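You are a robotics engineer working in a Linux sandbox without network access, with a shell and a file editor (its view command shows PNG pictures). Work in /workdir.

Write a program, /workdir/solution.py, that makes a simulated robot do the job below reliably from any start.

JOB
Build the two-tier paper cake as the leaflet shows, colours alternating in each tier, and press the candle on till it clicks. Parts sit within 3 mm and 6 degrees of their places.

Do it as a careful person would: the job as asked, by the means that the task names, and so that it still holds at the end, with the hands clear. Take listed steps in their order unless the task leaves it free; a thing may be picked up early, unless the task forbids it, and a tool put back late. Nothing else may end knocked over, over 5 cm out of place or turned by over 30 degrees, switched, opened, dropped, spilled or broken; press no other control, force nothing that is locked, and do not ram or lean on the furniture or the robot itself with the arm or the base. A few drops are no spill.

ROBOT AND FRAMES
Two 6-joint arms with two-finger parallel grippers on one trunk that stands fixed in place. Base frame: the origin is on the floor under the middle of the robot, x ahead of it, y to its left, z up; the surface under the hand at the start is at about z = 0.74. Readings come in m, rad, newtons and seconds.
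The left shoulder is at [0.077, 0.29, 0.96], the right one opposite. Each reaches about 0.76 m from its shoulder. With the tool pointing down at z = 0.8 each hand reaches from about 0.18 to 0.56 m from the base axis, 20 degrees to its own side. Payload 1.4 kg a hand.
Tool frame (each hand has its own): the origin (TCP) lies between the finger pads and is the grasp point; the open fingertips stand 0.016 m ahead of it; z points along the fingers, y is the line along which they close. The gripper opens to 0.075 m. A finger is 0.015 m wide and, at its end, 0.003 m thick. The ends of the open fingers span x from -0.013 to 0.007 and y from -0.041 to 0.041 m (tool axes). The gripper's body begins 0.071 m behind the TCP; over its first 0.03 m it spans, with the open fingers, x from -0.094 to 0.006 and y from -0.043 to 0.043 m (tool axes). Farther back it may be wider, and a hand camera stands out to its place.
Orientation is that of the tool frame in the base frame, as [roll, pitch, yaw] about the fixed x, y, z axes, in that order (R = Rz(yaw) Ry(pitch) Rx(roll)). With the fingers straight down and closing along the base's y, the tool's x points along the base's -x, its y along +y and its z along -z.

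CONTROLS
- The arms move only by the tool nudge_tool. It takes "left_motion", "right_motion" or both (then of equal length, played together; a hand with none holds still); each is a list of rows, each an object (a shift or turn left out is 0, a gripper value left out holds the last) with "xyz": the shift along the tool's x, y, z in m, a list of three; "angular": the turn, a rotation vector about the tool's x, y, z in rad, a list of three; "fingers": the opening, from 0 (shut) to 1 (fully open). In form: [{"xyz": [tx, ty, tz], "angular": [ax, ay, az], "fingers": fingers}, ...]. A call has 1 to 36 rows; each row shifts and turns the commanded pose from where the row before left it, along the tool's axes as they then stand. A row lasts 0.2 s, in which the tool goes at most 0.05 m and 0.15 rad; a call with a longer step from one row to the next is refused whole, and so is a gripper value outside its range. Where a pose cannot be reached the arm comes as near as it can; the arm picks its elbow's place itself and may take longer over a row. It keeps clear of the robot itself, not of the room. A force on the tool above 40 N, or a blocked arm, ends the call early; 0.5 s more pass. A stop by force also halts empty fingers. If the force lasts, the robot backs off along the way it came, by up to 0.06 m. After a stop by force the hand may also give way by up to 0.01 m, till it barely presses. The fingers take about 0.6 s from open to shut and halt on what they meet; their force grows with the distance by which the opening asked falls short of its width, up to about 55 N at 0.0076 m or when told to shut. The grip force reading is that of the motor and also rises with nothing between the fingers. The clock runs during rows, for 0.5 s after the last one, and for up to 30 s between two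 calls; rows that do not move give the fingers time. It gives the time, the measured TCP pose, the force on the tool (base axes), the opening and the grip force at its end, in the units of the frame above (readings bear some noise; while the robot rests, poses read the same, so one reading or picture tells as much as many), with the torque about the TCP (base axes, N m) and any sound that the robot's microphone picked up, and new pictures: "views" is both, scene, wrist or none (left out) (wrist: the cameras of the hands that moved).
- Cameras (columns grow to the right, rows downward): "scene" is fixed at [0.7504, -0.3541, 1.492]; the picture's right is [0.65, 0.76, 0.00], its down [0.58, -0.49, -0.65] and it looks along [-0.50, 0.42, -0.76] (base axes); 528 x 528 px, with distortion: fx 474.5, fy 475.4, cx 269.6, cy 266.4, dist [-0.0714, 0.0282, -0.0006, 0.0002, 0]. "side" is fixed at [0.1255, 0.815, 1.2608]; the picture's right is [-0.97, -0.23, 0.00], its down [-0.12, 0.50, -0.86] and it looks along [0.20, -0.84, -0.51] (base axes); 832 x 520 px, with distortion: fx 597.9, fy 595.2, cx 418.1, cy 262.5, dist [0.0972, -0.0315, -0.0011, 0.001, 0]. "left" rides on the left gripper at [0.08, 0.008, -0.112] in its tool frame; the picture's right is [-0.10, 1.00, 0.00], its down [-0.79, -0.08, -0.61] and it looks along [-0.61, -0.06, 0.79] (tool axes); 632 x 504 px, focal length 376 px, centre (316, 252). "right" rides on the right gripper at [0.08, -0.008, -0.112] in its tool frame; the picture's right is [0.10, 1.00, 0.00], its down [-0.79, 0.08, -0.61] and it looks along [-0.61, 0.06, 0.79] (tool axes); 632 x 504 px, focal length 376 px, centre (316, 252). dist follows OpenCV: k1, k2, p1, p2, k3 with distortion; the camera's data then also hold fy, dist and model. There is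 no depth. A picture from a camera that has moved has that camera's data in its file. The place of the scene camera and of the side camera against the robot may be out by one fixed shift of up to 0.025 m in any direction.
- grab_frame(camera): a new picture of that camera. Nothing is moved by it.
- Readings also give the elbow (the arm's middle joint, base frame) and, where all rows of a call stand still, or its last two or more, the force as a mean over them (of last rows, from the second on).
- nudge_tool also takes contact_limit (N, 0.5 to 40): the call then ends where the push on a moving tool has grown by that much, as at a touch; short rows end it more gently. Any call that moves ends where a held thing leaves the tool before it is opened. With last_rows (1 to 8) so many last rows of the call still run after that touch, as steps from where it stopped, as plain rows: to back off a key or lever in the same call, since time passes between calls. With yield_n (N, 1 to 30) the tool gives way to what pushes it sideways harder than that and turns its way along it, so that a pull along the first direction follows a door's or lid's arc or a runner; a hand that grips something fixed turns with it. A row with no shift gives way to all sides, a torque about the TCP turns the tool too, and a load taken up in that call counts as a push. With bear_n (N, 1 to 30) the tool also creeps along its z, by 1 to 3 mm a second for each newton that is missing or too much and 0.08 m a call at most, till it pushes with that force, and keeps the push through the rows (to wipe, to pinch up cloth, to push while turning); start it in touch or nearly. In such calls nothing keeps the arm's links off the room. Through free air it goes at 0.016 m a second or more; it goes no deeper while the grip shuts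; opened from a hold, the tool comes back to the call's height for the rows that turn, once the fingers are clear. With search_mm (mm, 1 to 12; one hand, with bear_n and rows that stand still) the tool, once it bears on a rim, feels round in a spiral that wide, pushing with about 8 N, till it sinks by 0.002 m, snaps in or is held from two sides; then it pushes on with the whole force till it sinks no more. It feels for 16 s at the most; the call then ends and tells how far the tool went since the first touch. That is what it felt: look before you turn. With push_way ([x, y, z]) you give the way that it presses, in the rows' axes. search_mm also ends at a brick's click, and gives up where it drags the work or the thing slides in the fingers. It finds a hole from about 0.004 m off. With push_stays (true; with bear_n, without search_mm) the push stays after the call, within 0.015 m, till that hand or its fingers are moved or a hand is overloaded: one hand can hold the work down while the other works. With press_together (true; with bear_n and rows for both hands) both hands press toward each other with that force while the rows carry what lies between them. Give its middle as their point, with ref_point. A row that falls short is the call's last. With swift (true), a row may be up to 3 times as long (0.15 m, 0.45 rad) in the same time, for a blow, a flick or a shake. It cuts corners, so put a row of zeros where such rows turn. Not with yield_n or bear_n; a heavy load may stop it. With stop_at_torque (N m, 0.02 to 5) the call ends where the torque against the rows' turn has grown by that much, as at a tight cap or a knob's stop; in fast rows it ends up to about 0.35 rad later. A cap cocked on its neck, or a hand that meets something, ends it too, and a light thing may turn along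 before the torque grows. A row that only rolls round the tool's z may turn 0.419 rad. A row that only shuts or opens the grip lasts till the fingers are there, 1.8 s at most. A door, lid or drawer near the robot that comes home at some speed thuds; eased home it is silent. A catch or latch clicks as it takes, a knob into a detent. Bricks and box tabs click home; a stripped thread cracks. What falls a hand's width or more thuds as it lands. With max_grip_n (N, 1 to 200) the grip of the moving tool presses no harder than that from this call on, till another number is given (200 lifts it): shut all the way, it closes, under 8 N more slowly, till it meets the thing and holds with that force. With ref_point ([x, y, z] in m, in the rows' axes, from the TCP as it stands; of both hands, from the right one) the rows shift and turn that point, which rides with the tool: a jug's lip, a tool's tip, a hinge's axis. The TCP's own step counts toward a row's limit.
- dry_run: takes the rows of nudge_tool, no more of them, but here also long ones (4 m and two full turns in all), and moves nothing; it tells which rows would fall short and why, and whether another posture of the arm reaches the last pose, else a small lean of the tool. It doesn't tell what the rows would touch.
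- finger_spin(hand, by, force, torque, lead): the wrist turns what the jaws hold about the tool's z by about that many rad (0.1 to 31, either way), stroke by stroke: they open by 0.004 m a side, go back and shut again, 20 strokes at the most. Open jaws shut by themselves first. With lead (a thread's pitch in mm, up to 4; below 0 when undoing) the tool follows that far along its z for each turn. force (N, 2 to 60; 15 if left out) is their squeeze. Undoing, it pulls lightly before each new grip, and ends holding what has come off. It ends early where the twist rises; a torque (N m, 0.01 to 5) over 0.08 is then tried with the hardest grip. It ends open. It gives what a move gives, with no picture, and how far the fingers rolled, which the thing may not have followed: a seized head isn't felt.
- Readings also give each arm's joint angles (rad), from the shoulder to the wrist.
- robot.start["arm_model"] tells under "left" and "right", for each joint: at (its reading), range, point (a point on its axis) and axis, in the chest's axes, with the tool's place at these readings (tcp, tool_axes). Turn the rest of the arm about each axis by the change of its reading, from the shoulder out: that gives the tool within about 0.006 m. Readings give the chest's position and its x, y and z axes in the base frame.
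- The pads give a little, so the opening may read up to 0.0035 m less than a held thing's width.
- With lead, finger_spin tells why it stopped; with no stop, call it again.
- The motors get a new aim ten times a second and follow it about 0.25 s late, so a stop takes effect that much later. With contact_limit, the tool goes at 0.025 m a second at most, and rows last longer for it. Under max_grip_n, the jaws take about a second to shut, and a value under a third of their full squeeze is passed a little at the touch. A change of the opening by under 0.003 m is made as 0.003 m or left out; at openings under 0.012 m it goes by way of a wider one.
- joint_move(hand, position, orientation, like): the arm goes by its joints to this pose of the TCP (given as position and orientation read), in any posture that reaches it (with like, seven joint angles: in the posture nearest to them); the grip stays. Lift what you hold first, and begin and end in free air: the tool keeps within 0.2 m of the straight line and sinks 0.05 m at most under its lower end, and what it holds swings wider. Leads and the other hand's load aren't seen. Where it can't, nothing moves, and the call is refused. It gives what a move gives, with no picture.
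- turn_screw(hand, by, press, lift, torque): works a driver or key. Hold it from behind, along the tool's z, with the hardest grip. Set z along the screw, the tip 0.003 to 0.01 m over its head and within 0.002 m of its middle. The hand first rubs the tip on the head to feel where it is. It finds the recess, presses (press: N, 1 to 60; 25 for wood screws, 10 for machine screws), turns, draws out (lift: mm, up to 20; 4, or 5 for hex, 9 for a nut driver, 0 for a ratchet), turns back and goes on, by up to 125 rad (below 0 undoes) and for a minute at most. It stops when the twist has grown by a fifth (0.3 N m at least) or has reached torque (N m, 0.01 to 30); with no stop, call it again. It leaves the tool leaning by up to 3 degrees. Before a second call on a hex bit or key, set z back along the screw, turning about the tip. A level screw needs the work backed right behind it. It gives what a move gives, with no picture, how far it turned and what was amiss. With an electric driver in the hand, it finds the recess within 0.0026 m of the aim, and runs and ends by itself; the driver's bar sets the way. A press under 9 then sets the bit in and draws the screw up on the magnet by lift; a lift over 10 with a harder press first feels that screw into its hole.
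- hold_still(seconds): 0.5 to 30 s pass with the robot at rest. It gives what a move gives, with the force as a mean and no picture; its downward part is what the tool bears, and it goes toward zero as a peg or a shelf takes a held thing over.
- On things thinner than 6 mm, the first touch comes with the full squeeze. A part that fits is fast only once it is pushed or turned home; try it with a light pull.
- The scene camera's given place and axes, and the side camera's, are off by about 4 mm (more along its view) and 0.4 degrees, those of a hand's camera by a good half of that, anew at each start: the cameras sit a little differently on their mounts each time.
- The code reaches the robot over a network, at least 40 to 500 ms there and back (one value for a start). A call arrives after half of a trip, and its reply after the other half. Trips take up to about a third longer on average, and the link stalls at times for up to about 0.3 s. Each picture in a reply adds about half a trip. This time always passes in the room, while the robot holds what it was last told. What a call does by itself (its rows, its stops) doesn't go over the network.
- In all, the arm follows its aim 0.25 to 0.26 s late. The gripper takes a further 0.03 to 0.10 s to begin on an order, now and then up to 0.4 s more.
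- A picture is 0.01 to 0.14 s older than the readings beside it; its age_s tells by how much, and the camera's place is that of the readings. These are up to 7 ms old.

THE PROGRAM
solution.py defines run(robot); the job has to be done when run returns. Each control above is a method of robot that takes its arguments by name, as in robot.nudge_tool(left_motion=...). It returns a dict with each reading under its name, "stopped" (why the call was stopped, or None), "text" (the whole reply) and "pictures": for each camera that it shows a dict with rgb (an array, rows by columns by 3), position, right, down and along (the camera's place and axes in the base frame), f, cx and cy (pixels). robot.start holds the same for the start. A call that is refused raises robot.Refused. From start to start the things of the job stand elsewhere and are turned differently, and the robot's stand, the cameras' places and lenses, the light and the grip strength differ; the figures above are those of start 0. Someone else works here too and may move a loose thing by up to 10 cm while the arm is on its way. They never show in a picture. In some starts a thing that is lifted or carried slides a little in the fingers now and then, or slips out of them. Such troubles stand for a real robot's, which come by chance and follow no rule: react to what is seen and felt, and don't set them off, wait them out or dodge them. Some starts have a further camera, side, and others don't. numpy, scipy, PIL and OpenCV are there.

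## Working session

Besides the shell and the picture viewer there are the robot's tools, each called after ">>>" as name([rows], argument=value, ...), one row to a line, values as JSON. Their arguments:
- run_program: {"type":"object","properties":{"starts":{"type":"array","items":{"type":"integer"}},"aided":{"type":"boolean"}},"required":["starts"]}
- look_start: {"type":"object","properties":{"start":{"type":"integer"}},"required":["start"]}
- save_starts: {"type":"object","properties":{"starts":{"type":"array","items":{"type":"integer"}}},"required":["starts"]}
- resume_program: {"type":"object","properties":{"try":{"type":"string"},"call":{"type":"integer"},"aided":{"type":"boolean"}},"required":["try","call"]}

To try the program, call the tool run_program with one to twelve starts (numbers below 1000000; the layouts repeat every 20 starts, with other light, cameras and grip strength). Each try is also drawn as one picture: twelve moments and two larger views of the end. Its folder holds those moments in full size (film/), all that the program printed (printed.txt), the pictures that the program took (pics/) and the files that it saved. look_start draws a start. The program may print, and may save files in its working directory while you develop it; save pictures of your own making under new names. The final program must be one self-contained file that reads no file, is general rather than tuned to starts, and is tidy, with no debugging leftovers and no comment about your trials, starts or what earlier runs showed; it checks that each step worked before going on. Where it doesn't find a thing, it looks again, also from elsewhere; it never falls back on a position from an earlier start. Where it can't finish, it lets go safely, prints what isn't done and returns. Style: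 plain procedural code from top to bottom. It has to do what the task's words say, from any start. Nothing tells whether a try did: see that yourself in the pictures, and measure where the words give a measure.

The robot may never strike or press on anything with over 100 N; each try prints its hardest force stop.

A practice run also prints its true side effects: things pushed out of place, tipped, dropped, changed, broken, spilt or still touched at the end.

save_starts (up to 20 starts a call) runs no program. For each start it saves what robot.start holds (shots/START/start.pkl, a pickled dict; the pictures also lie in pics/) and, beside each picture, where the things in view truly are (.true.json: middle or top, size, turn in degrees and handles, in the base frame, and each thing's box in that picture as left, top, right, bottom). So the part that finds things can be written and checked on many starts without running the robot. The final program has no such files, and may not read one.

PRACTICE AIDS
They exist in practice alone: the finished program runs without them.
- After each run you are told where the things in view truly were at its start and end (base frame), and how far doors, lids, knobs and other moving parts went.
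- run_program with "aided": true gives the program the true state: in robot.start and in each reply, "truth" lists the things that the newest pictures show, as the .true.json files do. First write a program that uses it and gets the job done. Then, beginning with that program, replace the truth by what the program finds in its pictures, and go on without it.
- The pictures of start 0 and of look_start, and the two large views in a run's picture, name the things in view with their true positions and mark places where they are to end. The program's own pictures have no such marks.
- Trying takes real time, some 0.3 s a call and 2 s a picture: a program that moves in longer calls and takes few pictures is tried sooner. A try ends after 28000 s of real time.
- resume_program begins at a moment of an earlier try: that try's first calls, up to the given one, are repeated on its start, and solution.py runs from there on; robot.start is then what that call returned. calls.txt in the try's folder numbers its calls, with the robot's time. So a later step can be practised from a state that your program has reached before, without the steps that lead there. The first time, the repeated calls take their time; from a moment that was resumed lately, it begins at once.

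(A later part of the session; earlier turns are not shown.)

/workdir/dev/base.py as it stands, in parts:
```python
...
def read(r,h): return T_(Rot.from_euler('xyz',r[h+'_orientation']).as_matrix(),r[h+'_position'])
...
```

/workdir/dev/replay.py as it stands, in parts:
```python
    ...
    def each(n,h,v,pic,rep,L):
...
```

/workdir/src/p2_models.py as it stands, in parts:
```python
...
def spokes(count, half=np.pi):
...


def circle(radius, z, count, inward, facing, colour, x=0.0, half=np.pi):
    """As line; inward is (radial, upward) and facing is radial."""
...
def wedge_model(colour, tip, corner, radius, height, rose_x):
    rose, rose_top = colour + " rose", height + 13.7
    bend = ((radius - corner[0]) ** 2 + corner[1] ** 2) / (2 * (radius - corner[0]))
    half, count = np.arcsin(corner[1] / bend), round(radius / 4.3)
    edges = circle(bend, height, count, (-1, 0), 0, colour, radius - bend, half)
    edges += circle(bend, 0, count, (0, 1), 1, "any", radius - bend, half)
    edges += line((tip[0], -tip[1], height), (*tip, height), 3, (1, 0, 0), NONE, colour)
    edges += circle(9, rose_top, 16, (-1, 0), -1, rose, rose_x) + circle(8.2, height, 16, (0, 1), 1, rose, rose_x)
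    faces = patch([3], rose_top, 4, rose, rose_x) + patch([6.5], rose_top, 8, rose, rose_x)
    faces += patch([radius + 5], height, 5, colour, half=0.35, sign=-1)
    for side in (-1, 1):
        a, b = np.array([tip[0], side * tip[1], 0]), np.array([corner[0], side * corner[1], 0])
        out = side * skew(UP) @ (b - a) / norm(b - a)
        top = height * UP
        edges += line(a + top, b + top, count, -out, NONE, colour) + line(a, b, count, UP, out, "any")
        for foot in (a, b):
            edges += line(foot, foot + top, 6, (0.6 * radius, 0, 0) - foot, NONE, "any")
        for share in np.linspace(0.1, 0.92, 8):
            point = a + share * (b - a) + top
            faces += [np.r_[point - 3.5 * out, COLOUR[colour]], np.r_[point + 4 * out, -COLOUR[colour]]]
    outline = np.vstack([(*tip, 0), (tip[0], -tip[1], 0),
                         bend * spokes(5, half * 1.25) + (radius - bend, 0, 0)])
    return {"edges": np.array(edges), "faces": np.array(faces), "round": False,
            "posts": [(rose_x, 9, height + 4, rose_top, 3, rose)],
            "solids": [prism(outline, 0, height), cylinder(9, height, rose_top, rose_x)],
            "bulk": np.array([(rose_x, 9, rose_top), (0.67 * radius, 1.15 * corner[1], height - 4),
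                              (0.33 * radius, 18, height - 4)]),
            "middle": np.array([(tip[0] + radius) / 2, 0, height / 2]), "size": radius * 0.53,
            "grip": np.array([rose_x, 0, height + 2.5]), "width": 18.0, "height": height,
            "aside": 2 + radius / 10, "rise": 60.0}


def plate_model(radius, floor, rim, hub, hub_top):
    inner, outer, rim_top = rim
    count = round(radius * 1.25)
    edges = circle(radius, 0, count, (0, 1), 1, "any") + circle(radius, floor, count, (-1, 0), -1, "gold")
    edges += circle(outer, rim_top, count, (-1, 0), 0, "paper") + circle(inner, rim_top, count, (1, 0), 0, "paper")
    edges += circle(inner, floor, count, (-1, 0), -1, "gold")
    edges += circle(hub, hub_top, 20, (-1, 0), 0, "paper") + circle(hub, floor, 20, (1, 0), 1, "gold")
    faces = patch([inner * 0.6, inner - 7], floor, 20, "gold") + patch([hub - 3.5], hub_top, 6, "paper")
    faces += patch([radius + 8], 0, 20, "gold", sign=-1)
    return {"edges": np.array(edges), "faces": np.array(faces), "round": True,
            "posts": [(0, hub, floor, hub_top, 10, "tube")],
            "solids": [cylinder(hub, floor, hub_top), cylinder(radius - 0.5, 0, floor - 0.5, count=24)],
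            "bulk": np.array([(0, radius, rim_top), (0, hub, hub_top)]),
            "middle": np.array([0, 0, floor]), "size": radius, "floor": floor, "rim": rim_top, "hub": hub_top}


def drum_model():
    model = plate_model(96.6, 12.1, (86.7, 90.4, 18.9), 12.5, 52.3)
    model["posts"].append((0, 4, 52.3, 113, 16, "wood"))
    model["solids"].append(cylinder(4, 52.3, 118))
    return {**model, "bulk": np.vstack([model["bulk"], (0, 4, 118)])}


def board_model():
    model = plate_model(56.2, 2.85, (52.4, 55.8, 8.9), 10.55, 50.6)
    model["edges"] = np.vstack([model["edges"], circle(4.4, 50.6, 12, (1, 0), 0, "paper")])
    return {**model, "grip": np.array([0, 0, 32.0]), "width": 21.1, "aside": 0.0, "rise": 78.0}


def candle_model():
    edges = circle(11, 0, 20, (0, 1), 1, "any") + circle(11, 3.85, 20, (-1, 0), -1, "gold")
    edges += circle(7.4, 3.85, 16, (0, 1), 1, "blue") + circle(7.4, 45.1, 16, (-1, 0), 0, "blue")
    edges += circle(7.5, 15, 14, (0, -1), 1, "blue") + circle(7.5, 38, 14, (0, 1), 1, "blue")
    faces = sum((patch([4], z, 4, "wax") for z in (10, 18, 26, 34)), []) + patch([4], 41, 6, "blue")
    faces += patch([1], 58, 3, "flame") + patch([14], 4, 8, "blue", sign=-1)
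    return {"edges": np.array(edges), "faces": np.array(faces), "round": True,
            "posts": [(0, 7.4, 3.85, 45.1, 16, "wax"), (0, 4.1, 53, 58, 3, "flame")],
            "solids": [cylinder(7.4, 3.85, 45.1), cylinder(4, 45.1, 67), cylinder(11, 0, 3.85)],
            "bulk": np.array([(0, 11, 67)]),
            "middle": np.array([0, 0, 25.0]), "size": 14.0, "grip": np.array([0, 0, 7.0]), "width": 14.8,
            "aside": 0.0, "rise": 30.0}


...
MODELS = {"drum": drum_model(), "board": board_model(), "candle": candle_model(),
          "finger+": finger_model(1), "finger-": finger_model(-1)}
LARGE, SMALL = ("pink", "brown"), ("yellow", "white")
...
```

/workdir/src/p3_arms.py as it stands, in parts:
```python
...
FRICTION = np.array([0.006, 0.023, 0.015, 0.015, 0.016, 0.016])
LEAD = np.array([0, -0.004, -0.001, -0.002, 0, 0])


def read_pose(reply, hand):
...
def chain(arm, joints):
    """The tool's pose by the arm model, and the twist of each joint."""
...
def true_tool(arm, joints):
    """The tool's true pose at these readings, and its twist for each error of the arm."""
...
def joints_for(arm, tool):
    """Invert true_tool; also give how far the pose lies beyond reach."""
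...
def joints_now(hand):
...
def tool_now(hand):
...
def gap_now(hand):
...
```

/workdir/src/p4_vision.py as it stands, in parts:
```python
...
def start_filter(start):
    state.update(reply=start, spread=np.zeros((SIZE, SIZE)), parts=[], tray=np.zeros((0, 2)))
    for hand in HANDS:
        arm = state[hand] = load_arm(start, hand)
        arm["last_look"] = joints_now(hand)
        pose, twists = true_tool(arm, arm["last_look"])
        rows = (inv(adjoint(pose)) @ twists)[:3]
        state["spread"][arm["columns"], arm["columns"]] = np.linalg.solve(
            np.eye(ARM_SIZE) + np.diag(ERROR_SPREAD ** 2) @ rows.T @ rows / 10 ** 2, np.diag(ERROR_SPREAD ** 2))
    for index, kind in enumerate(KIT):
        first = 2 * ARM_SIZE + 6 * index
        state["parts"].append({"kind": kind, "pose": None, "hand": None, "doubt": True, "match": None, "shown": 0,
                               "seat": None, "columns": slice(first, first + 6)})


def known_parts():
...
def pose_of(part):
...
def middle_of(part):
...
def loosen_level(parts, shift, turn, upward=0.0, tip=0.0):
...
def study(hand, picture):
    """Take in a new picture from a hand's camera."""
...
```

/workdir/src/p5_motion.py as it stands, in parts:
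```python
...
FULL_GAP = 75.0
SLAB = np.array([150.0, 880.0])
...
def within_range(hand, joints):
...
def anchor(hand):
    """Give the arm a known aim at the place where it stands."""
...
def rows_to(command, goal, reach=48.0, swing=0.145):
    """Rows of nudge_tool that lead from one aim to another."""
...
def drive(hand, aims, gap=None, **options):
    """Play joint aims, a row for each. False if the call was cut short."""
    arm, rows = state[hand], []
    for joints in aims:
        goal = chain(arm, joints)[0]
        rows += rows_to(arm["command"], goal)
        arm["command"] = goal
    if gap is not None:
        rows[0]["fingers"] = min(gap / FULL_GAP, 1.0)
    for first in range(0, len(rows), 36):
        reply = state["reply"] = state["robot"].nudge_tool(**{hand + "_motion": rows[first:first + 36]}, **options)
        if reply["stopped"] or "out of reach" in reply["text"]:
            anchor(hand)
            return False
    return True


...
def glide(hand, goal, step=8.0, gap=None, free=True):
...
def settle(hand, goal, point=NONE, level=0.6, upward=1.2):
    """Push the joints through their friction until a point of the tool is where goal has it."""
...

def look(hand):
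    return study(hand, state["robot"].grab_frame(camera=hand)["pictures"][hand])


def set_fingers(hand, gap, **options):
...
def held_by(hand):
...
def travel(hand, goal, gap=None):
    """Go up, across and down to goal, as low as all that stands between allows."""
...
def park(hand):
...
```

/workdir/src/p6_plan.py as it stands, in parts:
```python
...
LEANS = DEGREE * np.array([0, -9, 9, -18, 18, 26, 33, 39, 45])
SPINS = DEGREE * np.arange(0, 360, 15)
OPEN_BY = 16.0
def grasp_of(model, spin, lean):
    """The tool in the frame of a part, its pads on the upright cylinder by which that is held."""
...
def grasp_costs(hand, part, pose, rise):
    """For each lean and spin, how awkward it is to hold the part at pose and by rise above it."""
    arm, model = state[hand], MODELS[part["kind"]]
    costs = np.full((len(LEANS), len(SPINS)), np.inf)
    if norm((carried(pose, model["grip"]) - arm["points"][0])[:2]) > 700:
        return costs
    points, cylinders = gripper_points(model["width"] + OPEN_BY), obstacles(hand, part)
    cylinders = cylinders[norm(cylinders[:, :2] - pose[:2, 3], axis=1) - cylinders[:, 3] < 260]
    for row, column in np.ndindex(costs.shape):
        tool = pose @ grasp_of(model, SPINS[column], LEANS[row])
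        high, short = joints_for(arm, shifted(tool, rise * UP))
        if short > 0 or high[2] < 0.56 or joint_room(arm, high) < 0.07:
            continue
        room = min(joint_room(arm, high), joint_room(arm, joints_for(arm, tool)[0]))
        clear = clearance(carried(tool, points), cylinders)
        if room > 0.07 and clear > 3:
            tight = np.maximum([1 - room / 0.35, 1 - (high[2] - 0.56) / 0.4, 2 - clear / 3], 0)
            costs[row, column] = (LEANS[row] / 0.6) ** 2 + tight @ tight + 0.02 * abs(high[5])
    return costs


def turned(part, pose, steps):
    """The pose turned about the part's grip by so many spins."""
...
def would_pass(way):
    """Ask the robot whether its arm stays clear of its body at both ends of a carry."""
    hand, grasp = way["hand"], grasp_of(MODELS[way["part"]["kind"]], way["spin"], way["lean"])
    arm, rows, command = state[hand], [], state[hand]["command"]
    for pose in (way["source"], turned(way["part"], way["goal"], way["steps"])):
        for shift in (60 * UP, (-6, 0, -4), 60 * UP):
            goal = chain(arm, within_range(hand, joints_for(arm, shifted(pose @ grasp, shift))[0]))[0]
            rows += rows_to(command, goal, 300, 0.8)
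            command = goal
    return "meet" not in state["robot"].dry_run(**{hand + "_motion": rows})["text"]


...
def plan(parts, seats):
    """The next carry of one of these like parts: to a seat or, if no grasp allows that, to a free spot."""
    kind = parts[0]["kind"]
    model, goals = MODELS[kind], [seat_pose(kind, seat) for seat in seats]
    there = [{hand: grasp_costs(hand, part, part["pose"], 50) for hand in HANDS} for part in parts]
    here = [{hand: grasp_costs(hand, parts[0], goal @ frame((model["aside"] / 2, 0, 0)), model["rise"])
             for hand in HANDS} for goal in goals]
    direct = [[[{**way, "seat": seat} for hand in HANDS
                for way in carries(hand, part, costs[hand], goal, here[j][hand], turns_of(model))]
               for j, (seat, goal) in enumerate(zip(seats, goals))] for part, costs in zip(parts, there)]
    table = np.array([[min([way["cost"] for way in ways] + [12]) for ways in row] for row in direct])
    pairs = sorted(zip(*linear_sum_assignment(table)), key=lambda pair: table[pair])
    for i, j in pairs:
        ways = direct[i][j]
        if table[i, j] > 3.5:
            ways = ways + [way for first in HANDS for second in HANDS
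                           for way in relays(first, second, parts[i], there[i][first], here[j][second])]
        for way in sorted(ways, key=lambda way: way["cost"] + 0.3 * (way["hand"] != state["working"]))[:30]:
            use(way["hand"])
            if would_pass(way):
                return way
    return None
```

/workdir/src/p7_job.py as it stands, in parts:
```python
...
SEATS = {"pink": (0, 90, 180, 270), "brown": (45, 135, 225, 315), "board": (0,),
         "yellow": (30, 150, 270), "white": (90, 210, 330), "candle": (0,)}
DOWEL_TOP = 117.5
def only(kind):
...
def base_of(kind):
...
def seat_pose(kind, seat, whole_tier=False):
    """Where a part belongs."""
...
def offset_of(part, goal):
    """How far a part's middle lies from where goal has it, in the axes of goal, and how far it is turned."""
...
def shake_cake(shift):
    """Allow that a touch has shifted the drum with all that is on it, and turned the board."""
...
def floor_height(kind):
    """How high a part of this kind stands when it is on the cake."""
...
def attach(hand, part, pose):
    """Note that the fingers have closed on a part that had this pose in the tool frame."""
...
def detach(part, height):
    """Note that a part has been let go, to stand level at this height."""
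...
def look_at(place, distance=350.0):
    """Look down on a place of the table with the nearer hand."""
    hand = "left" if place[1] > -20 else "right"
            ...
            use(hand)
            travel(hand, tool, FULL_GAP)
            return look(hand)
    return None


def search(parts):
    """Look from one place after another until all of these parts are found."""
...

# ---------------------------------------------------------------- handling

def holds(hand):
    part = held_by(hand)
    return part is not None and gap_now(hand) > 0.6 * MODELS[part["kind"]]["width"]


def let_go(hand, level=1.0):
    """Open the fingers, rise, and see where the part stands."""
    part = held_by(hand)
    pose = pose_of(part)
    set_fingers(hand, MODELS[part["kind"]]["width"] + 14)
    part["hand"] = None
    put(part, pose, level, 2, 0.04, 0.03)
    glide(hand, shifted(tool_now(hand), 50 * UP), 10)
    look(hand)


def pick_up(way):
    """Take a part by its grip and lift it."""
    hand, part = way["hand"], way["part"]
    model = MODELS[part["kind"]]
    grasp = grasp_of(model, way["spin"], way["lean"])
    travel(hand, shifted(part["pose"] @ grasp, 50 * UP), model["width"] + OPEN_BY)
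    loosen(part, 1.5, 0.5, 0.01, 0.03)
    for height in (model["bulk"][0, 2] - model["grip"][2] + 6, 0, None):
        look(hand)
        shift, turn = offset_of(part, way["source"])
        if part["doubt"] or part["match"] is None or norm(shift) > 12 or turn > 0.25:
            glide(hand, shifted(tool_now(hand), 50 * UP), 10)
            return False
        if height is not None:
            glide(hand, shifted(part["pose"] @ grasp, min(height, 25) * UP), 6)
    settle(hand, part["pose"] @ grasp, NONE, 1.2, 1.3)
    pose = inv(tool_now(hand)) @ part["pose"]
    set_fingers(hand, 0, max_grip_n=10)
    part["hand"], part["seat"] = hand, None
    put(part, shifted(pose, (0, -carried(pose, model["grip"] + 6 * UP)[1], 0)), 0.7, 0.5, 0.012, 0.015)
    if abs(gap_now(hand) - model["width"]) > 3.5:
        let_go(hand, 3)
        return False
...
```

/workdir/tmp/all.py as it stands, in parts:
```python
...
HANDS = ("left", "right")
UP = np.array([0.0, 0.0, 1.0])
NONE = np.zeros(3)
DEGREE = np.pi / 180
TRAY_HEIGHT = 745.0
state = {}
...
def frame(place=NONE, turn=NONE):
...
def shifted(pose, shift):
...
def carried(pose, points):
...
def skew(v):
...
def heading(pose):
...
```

```bash
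cd /workdir && cp -r src tmp/src_v1 && python3 - <<'E'
import re
def sub(f,a,b,n=1):
    s=open(f).read();assert s.count(a)>=1,(f,a);open(f,'w').write(s.replace(a,b) if n==0 else s.replace(a,b,n))
f='src/p2_models.py'
sub(f,'''    edges += circle(bend, 0, count, (0, 1), 1, "any", radius - bend, half)
''','')
sub(f,'''    edges += circle(9, rose_top, 16, (-1, 0), -1, rose, rose_x) + circle(8.2, height, 16, (0, 1), 1, rose, rose_x)
''','''    edges += circle(9.3, height, 16, (0, 1), 1, rose, rose_x)
''')
sub(f,'[(rose_x, 9, height + 4, rose_top, 3, rose)]','[(rose_x, 9.3, height + 2, rose_top - 2, 3, rose)]')
sub(f,'''circle(radius, 0, count, (0, 1), 1, "any") + circle(radius, floor, count, (-1, 0), -1, "gold")
''','''circle(radius, 0, count, (0, 1), 1, "any")
''')
sub(f,'''    model["posts"].append((0, 4, 52.3, 113, 16, "wood"))
''','''    model["posts"] += [(0, 4, 52.3, 103, 12, "wood"), (0, 4, 104, 113, 6, "wood")]
''')
sub(f,'plate_model(56.2, 2.85,','plate_model(56.2, 3.0,')
sub(f,'circle(7.5, 38, 14','circle(7.5, 37.5, 14')

f='src/p3_arms.py'
sub(f,'''LEAD = np.array([0, -0.004, -0.001, -0.002, 0, 0])
''','''LEAD = np.array([0, -0.004, -0.001, -0.002, 0, 0])
STIFFNESS = 1000 * np.array([72, 72, 72, 24, 10, 10])
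''')

f='src/p5_motion.py'
sub(f,'''    """Play joint aims, a row for each. False if the call was cut short."""
    arm, rows = state[hand], []
''','''    """Play joint aims, a row for each. False if the call was cut short; an error if the held part is gone."""
    arm, rows, held = state[hand], [], held_by(hand)
''')
sub(f,'''        if reply["stopped"] or "out of reach" in reply["text"]:
            anchor(hand)
            return False
    return True
''','''        state["clicked"] |= "click" in reply["text"]
        short = reply["stopped"] or "out of reach" in reply["text"]
        if short:
            anchor(hand)
        if held and gap_now(hand) < 0.6 * MODELS[held["kind"]]["width"]:
            raise RuntimeError(f"the {held['kind']} part slipped out of the fingers")
        if short:
            return False
    return True
''')
sub(f,'''def look(hand):
''','''def press(hand, goal, point, forces):
    """Aim for goal and beyond, so that the soft joints push a point of the tool straight down with each force."""
    arm = state[hand]
    joints = within_range(hand, joints_for(arm, goal)[0])
    twists = true_tool(arm, joints)[1][:, :6]
    lifts = twists[2] - skew(carried(goal, point))[2] @ twists[3:]
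    return drive(hand, [joints + arm["lead"] - lifts * force / STIFFNESS for force in forces])


def look(hand):
''')

f='src/p6_plan.py'
sub(f,'''    arm, rows, command = state[hand], [], state[hand]["command"]
    for pose in (way["source"], turned(way["part"], way["goal"], way["steps"])):
        for shift in (60 * UP, (-6, 0, -4), 60 * UP):
            goal = chain(arm, within_range(hand, joints_for(arm, shifted(pose @ grasp, shift))[0]))[0]
            rows += rows_to(command, goal, 300, 0.8)
            command = goal
''','''    arm, rows, command, last = state[hand], [], state[hand]["command"], joints_now(hand)
    for pose in (way["source"], turned(way["part"], way["goal"], way["steps"])):
        for shift in (70 * UP, (-6, 0, -4), 70 * UP):
            joints = within_range(hand, joints_for(arm, shifted(pose @ grasp, shift))[0])
            for step in np.linspace(last, joints, int(abs(joints - last).max() / 0.8) + 2)[1:]:
                goal = chain(arm, step)[0]
                rows += rows_to(command, goal, 1000, 3)
                command = goal
            last = joints
''')
sub(f,'''            costs[row, column] = (LEANS[row] / 0.6) ** 2 + tight @ tight + 0.02 * abs(high[5])
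''','''            blind = carried(tool, arm["mount"][:3, 3])[0] < SLAB[0] + 10
            costs[row, column] = (LEANS[row] / 0.6) ** 2 + tight @ tight + 0.02 * abs(high[5]) + 0.4 * blind
''')
sub(f,'''    there = [{hand: grasp_costs(hand, part, part["pose"], 50) for hand in HANDS} for part in parts]
''','''    there = [{hand: grasp_costs(hand, part, part["pose"], 50) + part["failed"][hand] for hand in HANDS}
             for part in parts]
''')
f='src/p4_vision.py'
sub(f,'''"seat": None, "columns": slice(first, first + 6)})''','''"seat": None, "failed": dict.fromkeys(HANDS, 0.0), "columns": slice(first, first + 6)})''')

s=open('src/p7_job.py').read()
s=s[:s.index('# ---------------------------------------------------------------- handling')]
s=s.replace('''            travel(hand, tool, FULL_GAP)
''','''            travel(hand, tool, None if held_by(hand) else FULL_GAP)
''')
s+='''# ---------------------------------------------------------------- handling

def let_go(hand, height):
    """Open the fingers, rise, and see where the part stands."""
    part = held_by(hand)
    detach(part, height)
    set_fingers(hand, MODELS[part["kind"]]["width"] + 14)
    glide(hand, shifted(tool_now(hand), (65 if part["kind"] == "candle" else 45) * UP), 10)
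    look(hand)


def pick_up(way):
    """Take a part by its grip and lift it. False if it is not where it was, or is not gripped well."""
    hand, part = way["hand"], way["part"]
    model = MODELS[part["kind"]]
    grasp, just_above = grasp_of(model, way["spin"], way["lean"]), model["bulk"][:, 2].max() - model["grip"][2] + 6
    travel(hand, shifted(part["pose"] @ grasp, max(50, just_above + 15) * UP), model["width"] + OPEN_BY)
    loosen_level([part], 1.5, 0.03)
    for step, height in enumerate((just_above, 0, None)):
        look(hand)
        shift, turn = offset_of(part, way["source"])
        if part["doubt"] or (step == 0 and part["match"] is None) or norm(shift) > 12 or turn > 0.25:
            return False
        if height is not None:
            glide(hand, shifted(part["pose"] @ grasp, height * UP), 6)
    if norm((inv(tool_now(hand)) @ part["pose"] @ grasp)[:3, 3]) > 8:
        return False
    settle(hand, part["pose"] @ grasp, NONE, 1.2, 1.3)
    pose = inv(tool_now(hand)) @ part["pose"]
    set_fingers(hand, 0, max_grip_n=10)
    if abs(gap_now(hand) - model["width"]) > 3.5:
        loosen_level([part], 4, 0.1)
        return False
    attach(hand, part, pose)
    glide(hand, shifted(tool_now(hand), 20 * UP), 6)
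    return True


def back_off(way):
    """After a carry that came to nothing: let go, rise, and count it against that grasp."""
    hand, part = way["hand"], way["part"]
    if part["hand"]:
        detach(part, TRAY_HEIGHT)
        part["doubt"] = True
    set_fingers(hand, MODELS[part["kind"]]["width"] + OPEN_BY)
    glide(hand, shifted(tool_now(hand), 50 * UP), 10)
    look(hand)
    part["failed"][hand] += 0.5 * (1 + np.cos(SPINS - way["spin"]))


def tool_for(part, pose):
    """The tool's pose that gives the held part this pose, and the point of the tool at the part's foot."""
    return pose @ inv(part["pose"]), carried(part["pose"], MODELS[part["kind"]]["middle"] * (1, 1, 0))


def bring(hand, pose, step=8.0, free=True):
    glide(hand, tool_for(held_by(hand), pose)[0], step, free=free)


def hold_at(hand, pose, level, upward):
    return settle(hand, *tool_for(held_by(hand), pose), level, upward)


def set_down(hand, rest):
    """Stand the held part at a free place."""
    travel(hand, tool_for(held_by(hand), shifted(rest, 60 * UP))[0])
    look(hand)
    bring(hand, shifted(rest, 10 * UP))
    look(hand)
    bring(hand, shifted(rest, -UP), 3, False)
    let_go(hand, rest[2, 3])


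def approach(hand, goal):
    """Carry the held part to a place over the cake. False if the cake is not where it was."""
    travel(hand, tool_for(held_by(hand), goal)[0])
    before = middle_of(only("drum"))
    shake_cake(1.0)
    look(hand)
    return not only("drum")["doubt"] and norm(middle_of(only("drum")) - before) < 15


def seat_wedge(way):
    """Lower a wedge beside its seat, slide it in toward the hub over the rim, and set it down."""
    hand, part, kind = way["hand"], way["part"], way["part"]["kind"]
    model, base = MODELS[kind], MODELS[base_of(kind)["kind"]]
    over_rim = base["rim"] - base["floor"] + 3.5

    def goal(outward, upward):
        return seat_pose(kind, way["seat"]) @ frame((outward, 0, upward))

    if not approach(hand, goal(model["aside"], model["rise"])):
        return False
    bring(hand, goal(model["aside"], model["height"] + 6))
    look(hand)
    hold_at(hand, goal(model["aside"], model["height"] + 6), 1.5, 3)
    bring(hand, goal(model["aside"] - 2, over_rim + 8), 6)
    for inward in (0.3, 1.3, 2.3, 3.5):
        bring(hand, goal(-inward, over_rim), 2.5, False)
        shake_cake(0.5)
        look(hand)
        hold_at(hand, goal(-inward, over_rim), 0.8, 2)
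        bring(hand, goal(-inward, -1.5), 3, False)
        shake_cake(0.5)
        for mate in seated(LARGE if kind in LARGE else SMALL):
            loosen_level([mate], 0.6, 0.01)
        look(hand)
        if carried(inv(goal(0, 0)) @ pose_of(part), model["middle"] * (2, 1, 0))[2] < 3:
            part["seat"] = way["seat"]
            let_go(hand, floor_height(kind))
            return True
    bring(hand, goal(model["aside"], model["rise"]), 5, False)
    return False


def thread(way):
    """Bring the hole of the held part over the dowel and lower it until the dowel is in."""
    hand, part = way["hand"], way["part"]

    def goal(height, aside=NONE):
        tip = carried(only("drum")["pose"], DOWEL_TOP * UP)
        return frame(tip + height * UP + aside, (heading(way["goal"]) + SPINS[way["steps"]]) * UP)

    if not approach(hand, goal(MODELS[part["kind"]]["hover"])):
        return None
    for aside in np.vstack([NONE, NONE, 1.5 * spokes(4), 2.8 * spokes(7)]):
        bring(hand, goal(3, aside), 4)
        for _ in range(3):
            look(hand)
            if norm((inv(goal(3, aside)) @ pose_of(part))[:2, 3]) < 0.5:
                break
            hold_at(hand, goal(3, aside), 0.4, 1.5)
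        bring(hand, goal(-9, aside), 2, False)
        shake_cake(0.3)
        look(hand)
        if offset_of(part, goal(0))[0][2] < -2.5:
            return goal
    bring(hand, goal(20), 4)
    return None


def seat_board(way):
    hand, part = way["hand"], way["part"]
    goal = thread(way)
    if goal is None:
        return False
    for depth in (1, 6, 14):
        bring(hand, goal(MODELS["drum"]["hub"] - DOWEL_TOP - depth), 4, False)
        shake_cake(1.0)
        look(hand)
        if pose_of(part)[2, 3] < floor_height("board") + 3:
            break
    part["seat"] = 0
    let_go(hand, floor_height("board"))
    return True


def seat_candle(way):
    """Set the candle on the dowel and press harder step by step until it clicks."""
    hand, part = way["hand"], way["part"]
    goal = thread(way)
    if goal is None:
        return False
    set_fingers(hand, 0, max_grip_n=200)
    tool, foot = tool_for(part, goal(floor_height("candle") - TRAY_HEIGHT - DOWEL_TOP))
    state["clicked"] = False
    for force in range(4, 40, 4):
        if not press(hand, tool, foot, [force - 2] + 4 * [force]) or state["clicked"]:
            break
    press(hand, tool, foot, np.linspace(force, 0, 6))
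    look(hand)
    part["seat"] = 0
    let_go(hand, floor_height("candle"))
    return True


def carry(way):
    """Do one planned carry; a part that finds no seat goes back to where it came from."""
    hand, part = way["hand"], way["part"]
    try:
        if not pick_up(way):
            back_off(way)
        elif way["seat"] is None:
            set_down(hand, turned(part, way["goal"], way["steps"]))
        elif not {"board": seat_board, "candle": seat_candle}.get(part["kind"], seat_wedge)(way):
            set_down(hand, way["source"])
    except RuntimeError as trouble:
        print(trouble)
        back_off(way)


def misfits():
    """The parts on the cake that do not sit as they should."""
    offsets = [(part, *offset_of(part, seat_pose(part["kind"], part["seat"], True))) for part in seated()]
    return [part for part, shift, turn in offsets if norm(shift) > 2.8 or turn > 5.5 * DEGREE]


def run(robot):
    state.update(robot=robot, working=None, clicked=False)
    start_filter(robot.start)
    for hand in HANDS:
        study(hand, robot.start["pictures"][hand])
    for hand in HANDS:
        anchor(hand)
    for hand in HANDS:
        park(hand)
    search(state["parts"])
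    turns = [np.exp(4j * heading(part["pose"])) for part in known_parts() if part["kind"] in LARGE]
    state["phase"] = np.angle(np.median(np.real(turns)) + 1j * np.median(np.imag(turns))) / 4
    for kind in SEATS:
        for _ in range(3 + 2 * len(SEATS[kind])):
            seats = [seat for seat in SEATS[kind] if seat not in [part["seat"] for part in seated([kind])]]
            if not seats:
                break
            parts = [part for part in state["parts"] if part["kind"] == kind and part["seat"] is None]
            if not search(parts + [only("drum")]):
                raise RuntimeError("not found")
            carry(plan(parts, seats))
            misfits()
    park(state["working"])
'''
open('src/p7_job.py','w').write(s)
f='src/p2_models.py'
sub(f,'"aside": 0.0, "rise": 78.0}','"aside": 0.0, "rise": 78.0, "hover": 14.0}')
sub(f,'"aside": 0.0, "rise": 30.0}','"aside": 0.0, "rise": 42.0, "hover": 28.0}')
E
bash dev/mk.sh
```

```text
(no output)
```

>>> run_program(starts=[10,4], aided=true)

```text
start 10: the program ran to its end; ended at 982 s after 492 calls; force stops 0; side effects: none; picture: runs/014_start10/film.png
truly, at the start (base frame, m): gold cake drum middle [0.385, 0.097, 0.804], turned -90.0 degrees; large pink cake wedge middle [0.265, 0.265, 0.772], turned 0.0 degrees; large brown cake wedge middle [0.269, 0.345, 0.772], turned 180.0 degrees; large pink cake wedge middle [0.364, 0.345, 0.772], turned 0.0 degrees; large brown cake wedge middle [0.266, 0.425, 0.772], turned 0.0 degrees; large pink cake wedge middle [0.367, 0.425, 0.772], turned 180.0 degrees; large brown cake wedge middle [0.367, 0.265, 0.772], turned 180.0 degrees; large pink cake wedge middle [0.461, 0.264, 0.772], turned 0.0 degrees; large brown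 cake wedge middle [0.465, 0.344, 0.772], turned 180.0 degrees; small tier board middle [0.432, -0.203, 0.778], turned -90.0 degrees; small yellow cake wedge middle [0.261, -0.075, 0.768], turned 9.0 degrees; small white cake wedge middle [0.261, -0.155, 0.768], turned -7.0 degrees; small yellow cake wedge middle [0.331, -0.075, 0.768], turned -11.0 degrees; small white cake wedge middle [0.261, -0.235, 0.768], turned 6.0 degrees; small yellow cake wedge middle [0.331, -0.236, 0.768], turned 12.0 degrees; small white cake wedge middle [0.331, -0.155, 0.768], turned -4.0 degrees
truly, at the end (base frame, m): gold cake drum middle [0.384, 0.097, 0.804], turned -90.0 degrees; large pink cake wedge middle [0.384, 0.146, 0.784], turned 90.0 degrees; large brown cake wedge middle [0.421, 0.131, 0.784], turned 45.0 degrees; large pink cake wedge middle [0.384, 0.048, 0.784], turned -91.0 degrees; large brown cake wedge middle [0.419, 0.061, 0.784], turned -46.0 degrees; large pink cake wedge middle [0.334, 0.098, 0.784], turned 179.0 degrees; large brown cake wedge middle [0.35, 0.062, 0.784], turned -136.0 degrees; large pink cake wedge middle [0.435, 0.096, 0.784], turned 0.0 degrees; large brown cake wedge middle [0.349, 0.133, 0.784], turned 134.0 degrees; small tier board middle [0.384, 0.098, 0.823], turned 120.0 degrees; small yellow cake wedge middle [0.41, 0.114, 0.824], turned 31.0 degrees; small white cake wedge middle [0.411, 0.083, 0.824], turned -28.0 degrees; small yellow cake wedge middle [0.356, 0.112, 0.824], turned 152.0 degrees; small white cake wedge middle [0.357, 0.081, 0.824], turned -148.0 degrees; small yellow cake wedge middle [0.385, 0.067, 0.824], turned -87.0 degrees; small white cake wedge middle [0.383, 0.129, 0.824], turned 92.0 degrees
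calls 492 cpu 71

start 4: the program ran to its end; ended at 969 s after 500 calls; force stops 0; side effects: none; picture: runs/014_start4/film.png
truly, at the start (base frame, m): gold cake drum middle [0.338, 0.089, 0.804], turned -94.0 degrees; large pink cake wedge middle [0.23, 0.264, 0.772], turned -4.0 degrees; large brown cake wedge middle [0.238, 0.344, 0.772], turned 176.0 degrees; large pink cake wedge middle [0.333, 0.338, 0.772], turned -4.0 degrees; large brown cake wedge middle [0.24, 0.424, 0.772], turned -4.0 degrees; large pink cake wedge middle [0.341, 0.418, 0.772], turned 176.0 degrees; large brown cake wedge middle [0.331, 0.258, 0.772], turned 176.0 degrees; large pink cake wedge middle [0.425, 0.252, 0.772], turned -4.0 degrees; large brown cake wedge middle [0.434, 0.331, 0.772], turned 176.0 degrees; small tier board middle [0.387, -0.228, 0.778], turned -74.0 degrees; small yellow cake wedge middle [0.205, -0.075, 0.768], turned 5.0 degrees; small white cake wedge middle [0.199, -0.154, 0.768], turned -11.0 degrees; small yellow cake wedge middle [0.275, -0.079, 0.768], turned -15.0 degrees; small white cake wedge middle [0.194, -0.235, 0.768], turned 2.0 degrees; small yellow cake wedge middle [0.264, -0.239, 0.768], turned 8.0 degrees; small white cake wedge middle [0.269, -0.159, 0.768], turned -8.0 degrees
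truly, at the end (base frame, m): gold cake drum middle [0.338, 0.089, 0.804], turned -94.0 degrees; large pink cake wedge middle [0.343, 0.138, 0.784], turned 85.0 degrees; large brown cake wedge middle [0.306, 0.128, 0.784], turned 130.0 degrees; large pink cake wedge middle [0.334, 0.039, 0.784], turned -96.0 degrees; large brown cake wedge middle [0.37, 0.051, 0.784], turned -50.0 degrees; large pink cake wedge middle [0.289, 0.093, 0.784], turned 175.0 degrees; large brown cake wedge middle [0.301, 0.056, 0.784], turned -141.0 degrees; large pink cake wedge middle [0.387, 0.085, 0.784], turned -4.0 degrees; large brown cake wedge middle [0.377, 0.121, 0.784], turned 40.0 degrees; small tier board middle [0.339, 0.09, 0.823], turned 76.0 degrees; small yellow cake wedge middle [0.312, 0.107, 0.824], turned 145.0 degrees; small white cake wedge middle [0.342, 0.122, 0.824], turned 86.0 degrees; small yellow cake wedge middle [0.367, 0.103, 0.824], turned 25.0 degrees; small white cake wedge middle [0.365, 0.072, 0.824], turned -34.0 degrees; small yellow cake wedge middle [0.335, 0.058, 0.824], turned -94.0 degrees; small white cake wedge middle [0.311, 0.076, 0.824], turned -154.0 degrees
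the brown part slipped out of the fingers
the brown part slipped out of the fingers
calls 500 cpu 98
```

View /workdir/runs/014_start4/film.png

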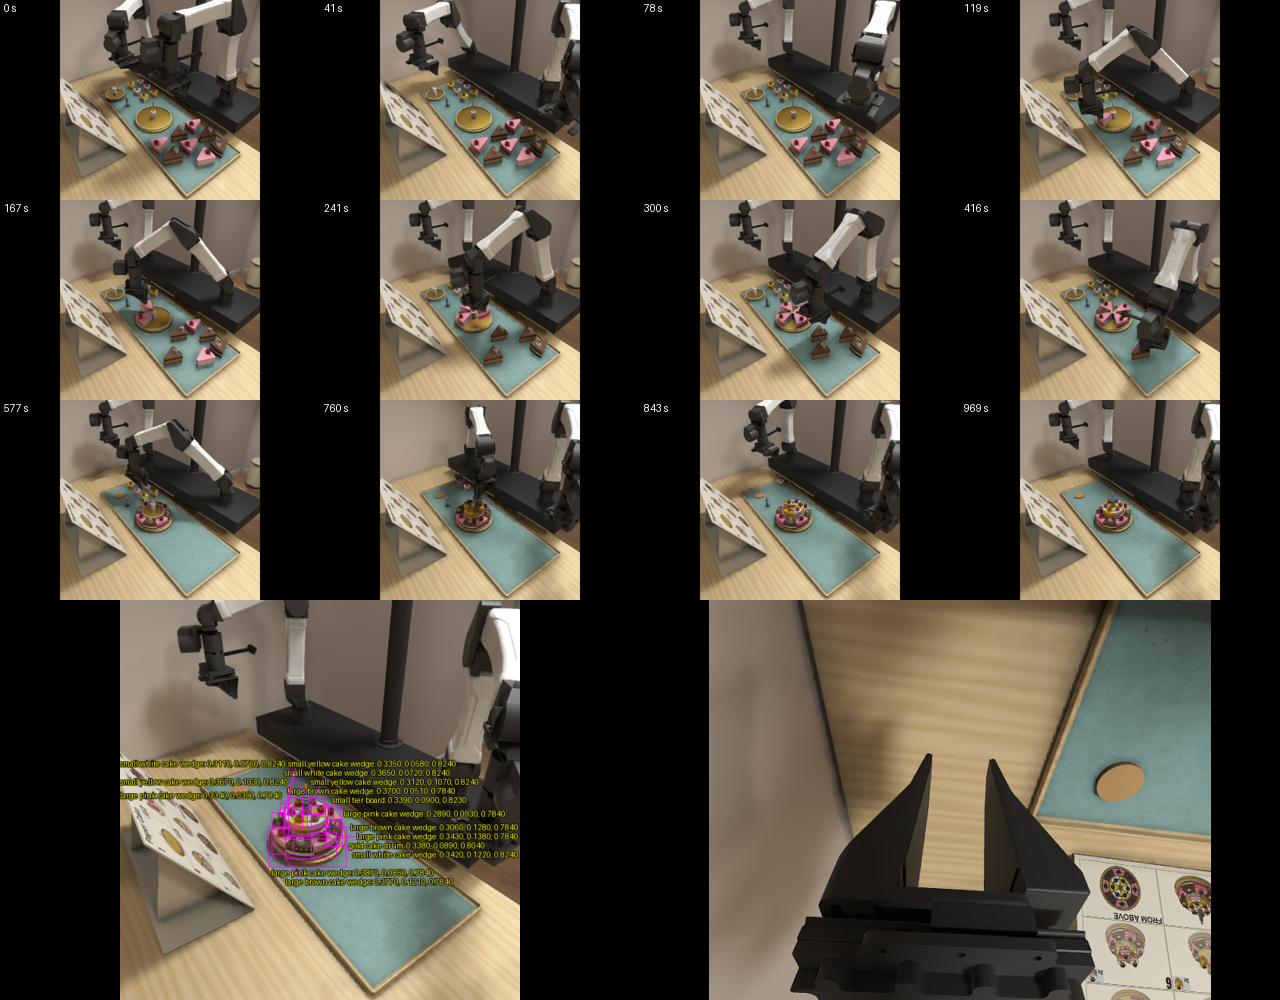

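```bash
cd /workdir; for s in 10 4; do echo == $s; sed -n '/PLAN.*candle/,$p' runs/014_start$s/trace.txt | sed -E 's/ (1|2|3|4|5|6|7|8|1[0-5]):[0-9.]+\??//g' | cut -c1-200; done; grep -E "!!|PICK False|dry" runs/014_start*/trace.txt | cut -c1-330
```

```text
== 10
 456  908.8 PLAN left candle#16 seat 0 lean -9 spin 60 cost 0.35 cpu 0.6
 457  915.9 travel left [ 444. -103.  849.] [ 0.6  1.4 -0.5  0.4  0.1 -0.3] q [0.68 1.1  0.68 1.25 1.4  1.7 ]
 458  915.9 look left 0:0.81 9:0.81 16:0.64 
 459  918.3 glide z834 [ 0.3 -0.3  1.4 -0.2 -0.1  0.1] F [2.3, -0.7, 0.2] gap 32.0
 460  918.3 look left 0:0.80 9:0.83 16:0.70 
 461  922.5 glide z768 [-0.5  0.3  0.9  0.  -0.  -0. ] F [-1.3, 1.0, -1.0] gap 32.0
 462  922.5 look left 0:0.78 16:0.70 
 466  929.0 settle True 4 [-0.7 -0.4  0.1 -0.2  0.5  0.1]
 468  934.2 glide z789 [ 0.7 -0.3 -1.8  0.1  0.2 -0.1] F [4.5, -2.7, 0.0] gap 14.5
 468  934.2 PICK True gap 14.5 11.2
 469  939.8 travel left [393.  76. 914.] [ 0.7 -0.8 -0.2  0.1 -0.3 -0. ] q [0.43 0.57 1.38 1.21 1.42 0.93]
 470  939.8 look left 9:0.77 16:0.83 held [-3.5 -0.1 22.8] [-86.  148.6  -6.4]
 471  943.5 glide z889 [-0.2  0.8 -0.   0.1  0.2  0.1] F [-0.7, 0.3, -1.5] gap 14.5
 472  943.5 look left 9:0.76 16:0.84 held [-3.6 -0.1 22.8] [-86.  148.5  -6.4]
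 473  945.9 settle True 1 [-0.1 -0.   0.  -0.  -0.1 -0.1]
 474  945.9 look left 9:0.75 16:0.84 held [-3.6 -0.1 22.7] [-86.  148.5  -6.4]
 475  949.4 glide z877 [-0.1 -0.2 -0.1  0.1  0.4  0. ] F [0.0, -1.2, -0.4] gap 14.5
 476  949.4 look left 9:0.72 16:0.83 held [-3.6 -0.1 22.7] [-86.  148.5  -6.4]
 479  953.9 !! nudge_tool None ['heard: snap']
 488  969.5 look left 9:0.73 16:0.84 held [-3.7 -0.  22.6] [-86.  148.5  -6.5]
 490  975.1 glide z937 [ 0.9 -0.   0.6 -0.1 -0.4  0. ] F [1.4, 0.4, 1.0] gap 28.9
 491  975.1 look left 9:0.67 16:0.74 
 491  975.1 SEATED/0.4/0.2/0.1/0.3/0.5/0.4/0.1/0.3 9:1.0/0.1/0.5/0.3/1.5/0.1/0.5/0.3 16:0.5/0.0 misfits []
 492  981.9 travel left [250. 490. 960.] [ 0.7 -1.   2.4  0.8 -0.2 -0.3] q [-0.78  0.07  1.81  1.17  1.58 -0.81]
== 4
 466  895.5 PLAN right candle#16 seat 0 lean 0 spin 30 cost 0.16 cpu 0.8
 467  902.9 travel right [ 388. -102.  849.] [-1.9  1.1  1.6  0.4 -0.  -0.4] q [0.59 0.62 1.52 0.93 1.57 0.08]
 468  902.9 look right 0:0.63 9:0.54 16:0.69 
 469  905.5 glide z834 [ 0.7  2.4  2.9  0.6 -0.2  0.2] F [-0.9, -0.2, -0.2] gap 31.9
 470  905.5 look right 0:0.63 9:0.51 16:0.70 
 471  909.6 glide z768 [-1.1  0.1  0.4  0.   0.3  0.1] F [-0.7, -1.6, 0.2] gap 31.9
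 472  909.6 look right 0:0.52 9:0.30 16:0.75 
 473  911.5 settle True 1 [-1.   0.1  0.5  0.   0.2  0.2]
 475  916.5 glide z788 [-0.4  0.  -0.9 -0.   0.3 -0. ] F [0.5, 1.1, 0.1] gap 14.4
 475  916.5 PICK True gap 14.4 9.7
 477  926.5 travel right [340.  80. 914.] [ 1.   0.7  3.1  0.5  0.1 -0.3] q [ 1.07  0.79  0.95  1.32  1.57 -1.8 ]
 478  926.5 look right 0:0.64 9:0.54 16:0.78 held [-0.  -0.  23.2] [  46.8 -173.6   -0.4]
 479  930.0 glide z889 [ 0.3 -1.2 -2.  -0.1  0.1 -0.2] F [1.0, 1.5, -0.2] gap 14.4
 480  930.0 look right 9:0.51 16:0.77 held [ 0.1 -0.  23.1] [  46.8 -173.5   -0.4]
 481  933.2 glide z877 [-0.1 -0.8 -0.4 -0.   0.1 -0.1] F [-0.2, -1.6, -0.3] gap 14.4
 482  933.2 look right 9:0.43? 16:0.77 held [ 0.1 -0.  23. ] [  46.8 -173.5   -0.5]
 485  937.5 !! nudge_tool None ['heard: snap']
 492  949.0 !! nudge_tool stopped in row 3 (right hand): the arm was blocked; the commanded pose is now the measured one ['stops so far: 1', 'stopped in row 3 (right hand): the arm was blocked; the co
 493  950.1 !! joint_move None ['stops so far: 1']
 494  951.0 !! nudge_tool None ['stops so far: 1']
 495  953.5 look right 9:0.44? 16:0.75 held [ 0.1 -0.  23.1] [  46.8 -173.4   -0.4]
 496  953.5 !! nudge_tool None ['stops so far: 1']
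 497  956.3 !! nudge_tool None ['stops so far: 1']
 497  958.9 glide z937 [-0.1  0.2  1.7  0.2 -0.2  0. ] F [-1.4, -4.9, -1.8] gap 28.6
 498  958.9 look right 9:0.45? 16:0.64 
 498  958.9 SEATED/0.5/0.9/0.1/0.3/1.1/0.3/0.2/0.9 9:0.8/0.0/0.8/0.2/0.6/0.4/0.1/0.1 16:0.4/0.0 misfits []
 499  958.9 !! nudge_tool None ['stops so far: 1']
 500  967.4 !! nudge_tool None ['stops so far: 1']
 500  968.6 travel right [ 250. -440.  960.] [ 0.9 -2.3  3.7 -1.1 -0.5 -0.3] q [-0.55 -0.12  1.99  1.19  1.61 -0.54]
runs/014_start10/trace.txt: 479  953.9 !! nudge_tool None ['heard: snap']
runs/014_start4/trace.txt: 143  285.4 !! nudge_tool stopped in row 6 (left hand): the held thing left the tool; the commanded pose is now the measured one ['stopped in row 6 (left hand): the held thing left the tool; the commanded pose is now the measured one']
runs/014_start4/trace.txt: 157  310.1 !! nudge_tool stopped in row 7 (left hand): the held thing left the tool; the commanded pose is now the measured one ['stopped in row 7 (left hand): the held thing left the tool; the commanded pose is now the measured one']
runs/014_start4/trace.txt: 314  611.0 dry d would fall short: row 2 (row 2: the arm would meet the robot's body; short by 0.027 m and 0.0 rad; another posture of the arm reaches the last pose)
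runs/014_start4/trace.txt: 315  611.0 dry d would fall short: row 2 (row 2: the arm would meet the robot's body; short by 0.025 m and 0.0 rad; another posture of the arm reaches the last pose)
runs/014_start4/trace.txt: 316  611.0 dry d would fall short: row 2 (row 2: the arm would meet the robot's body; short by 0.029 m and 0.0 rad; another posture of the arm reaches the last pose)
runs/014_start4/trace.txt: 317  611.0 dry d would fall short: row 2 (row 2: the arm would meet the robot's body; short by 0.027 m and 0.0 rad; another posture of the arm reaches the last pose)
runs/014_start4/trace.txt: 318  611.0 dry d would fall short: row 2 (row 2: the arm would meet the robot's body; short by 0.019 m and 0.0 rad; another posture of the arm reaches the last pose)
runs/014_start4/trace.txt: 319  611.0 dry d would fall short: row 2 (row 2: the arm would meet the robot's body; short by 0.029 m and 0.0 rad; another posture of the arm reaches the last pose)
runs/014_start4/trace.txt: 320  611.0 dry nd would fall short: row 2 (row 2: the arm would meet the robot's body; short by 0.02 m and 0.0 rad; another posture of the arm reaches the last pose)
runs/014_start4/trace.txt: 321  611.0 dry nd would fall short: row 2 (row 2: the arm would meet the robot's body; short by 0.03 m and 0.0 rad; another posture of the arm reaches the last pose)
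runs/014_start4/trace.txt: 404  781.5 dry nd would fall short: row 4 (row 4: the arm would meet the robot's body; short by 0.04 m and 0.0 rad; another posture of the arm reaches the last pose)
runs/014_start4/trace.txt: 405  781.5 dry nd would fall short: row 4 (row 4: the arm would meet the robot's body; short by 0.04 m and 0.0 rad; another posture of the arm reaches the last pose)
runs/014_start4/trace.txt: 485  937.5 !! nudge_tool None ['heard: snap']
runs/014_start4/trace.txt: 492  949.0 !! nudge_tool stopped in row 3 (right hand): the arm was blocked; the commanded pose is now the measured one ['stops so far: 1', 'stopped in row 3 (right hand): the arm was blocked; the commanded pose is now the measured one']
runs/014_start4/trace.txt: 493  950.1 !! joint_move None ['stops so far: 1']
runs/014_start4/trace.txt: 494  951.0 !! nudge_tool None ['stops so far: 1']
runs/014_start4/trace.txt: 496  953.5 !! nudge_tool None ['stops so far: 1']
runs/014_start4/trace.txt: 497  956.3 !! nudge_tool None ['stops so far: 1']
runs/014_start4/trace.txt: 499  958.9 !! nudge_tool None ['stops so far: 1']
runs/014_start4/trace.txt: 500  967.4 !! nudge_tool None ['stops so far: 1']
```

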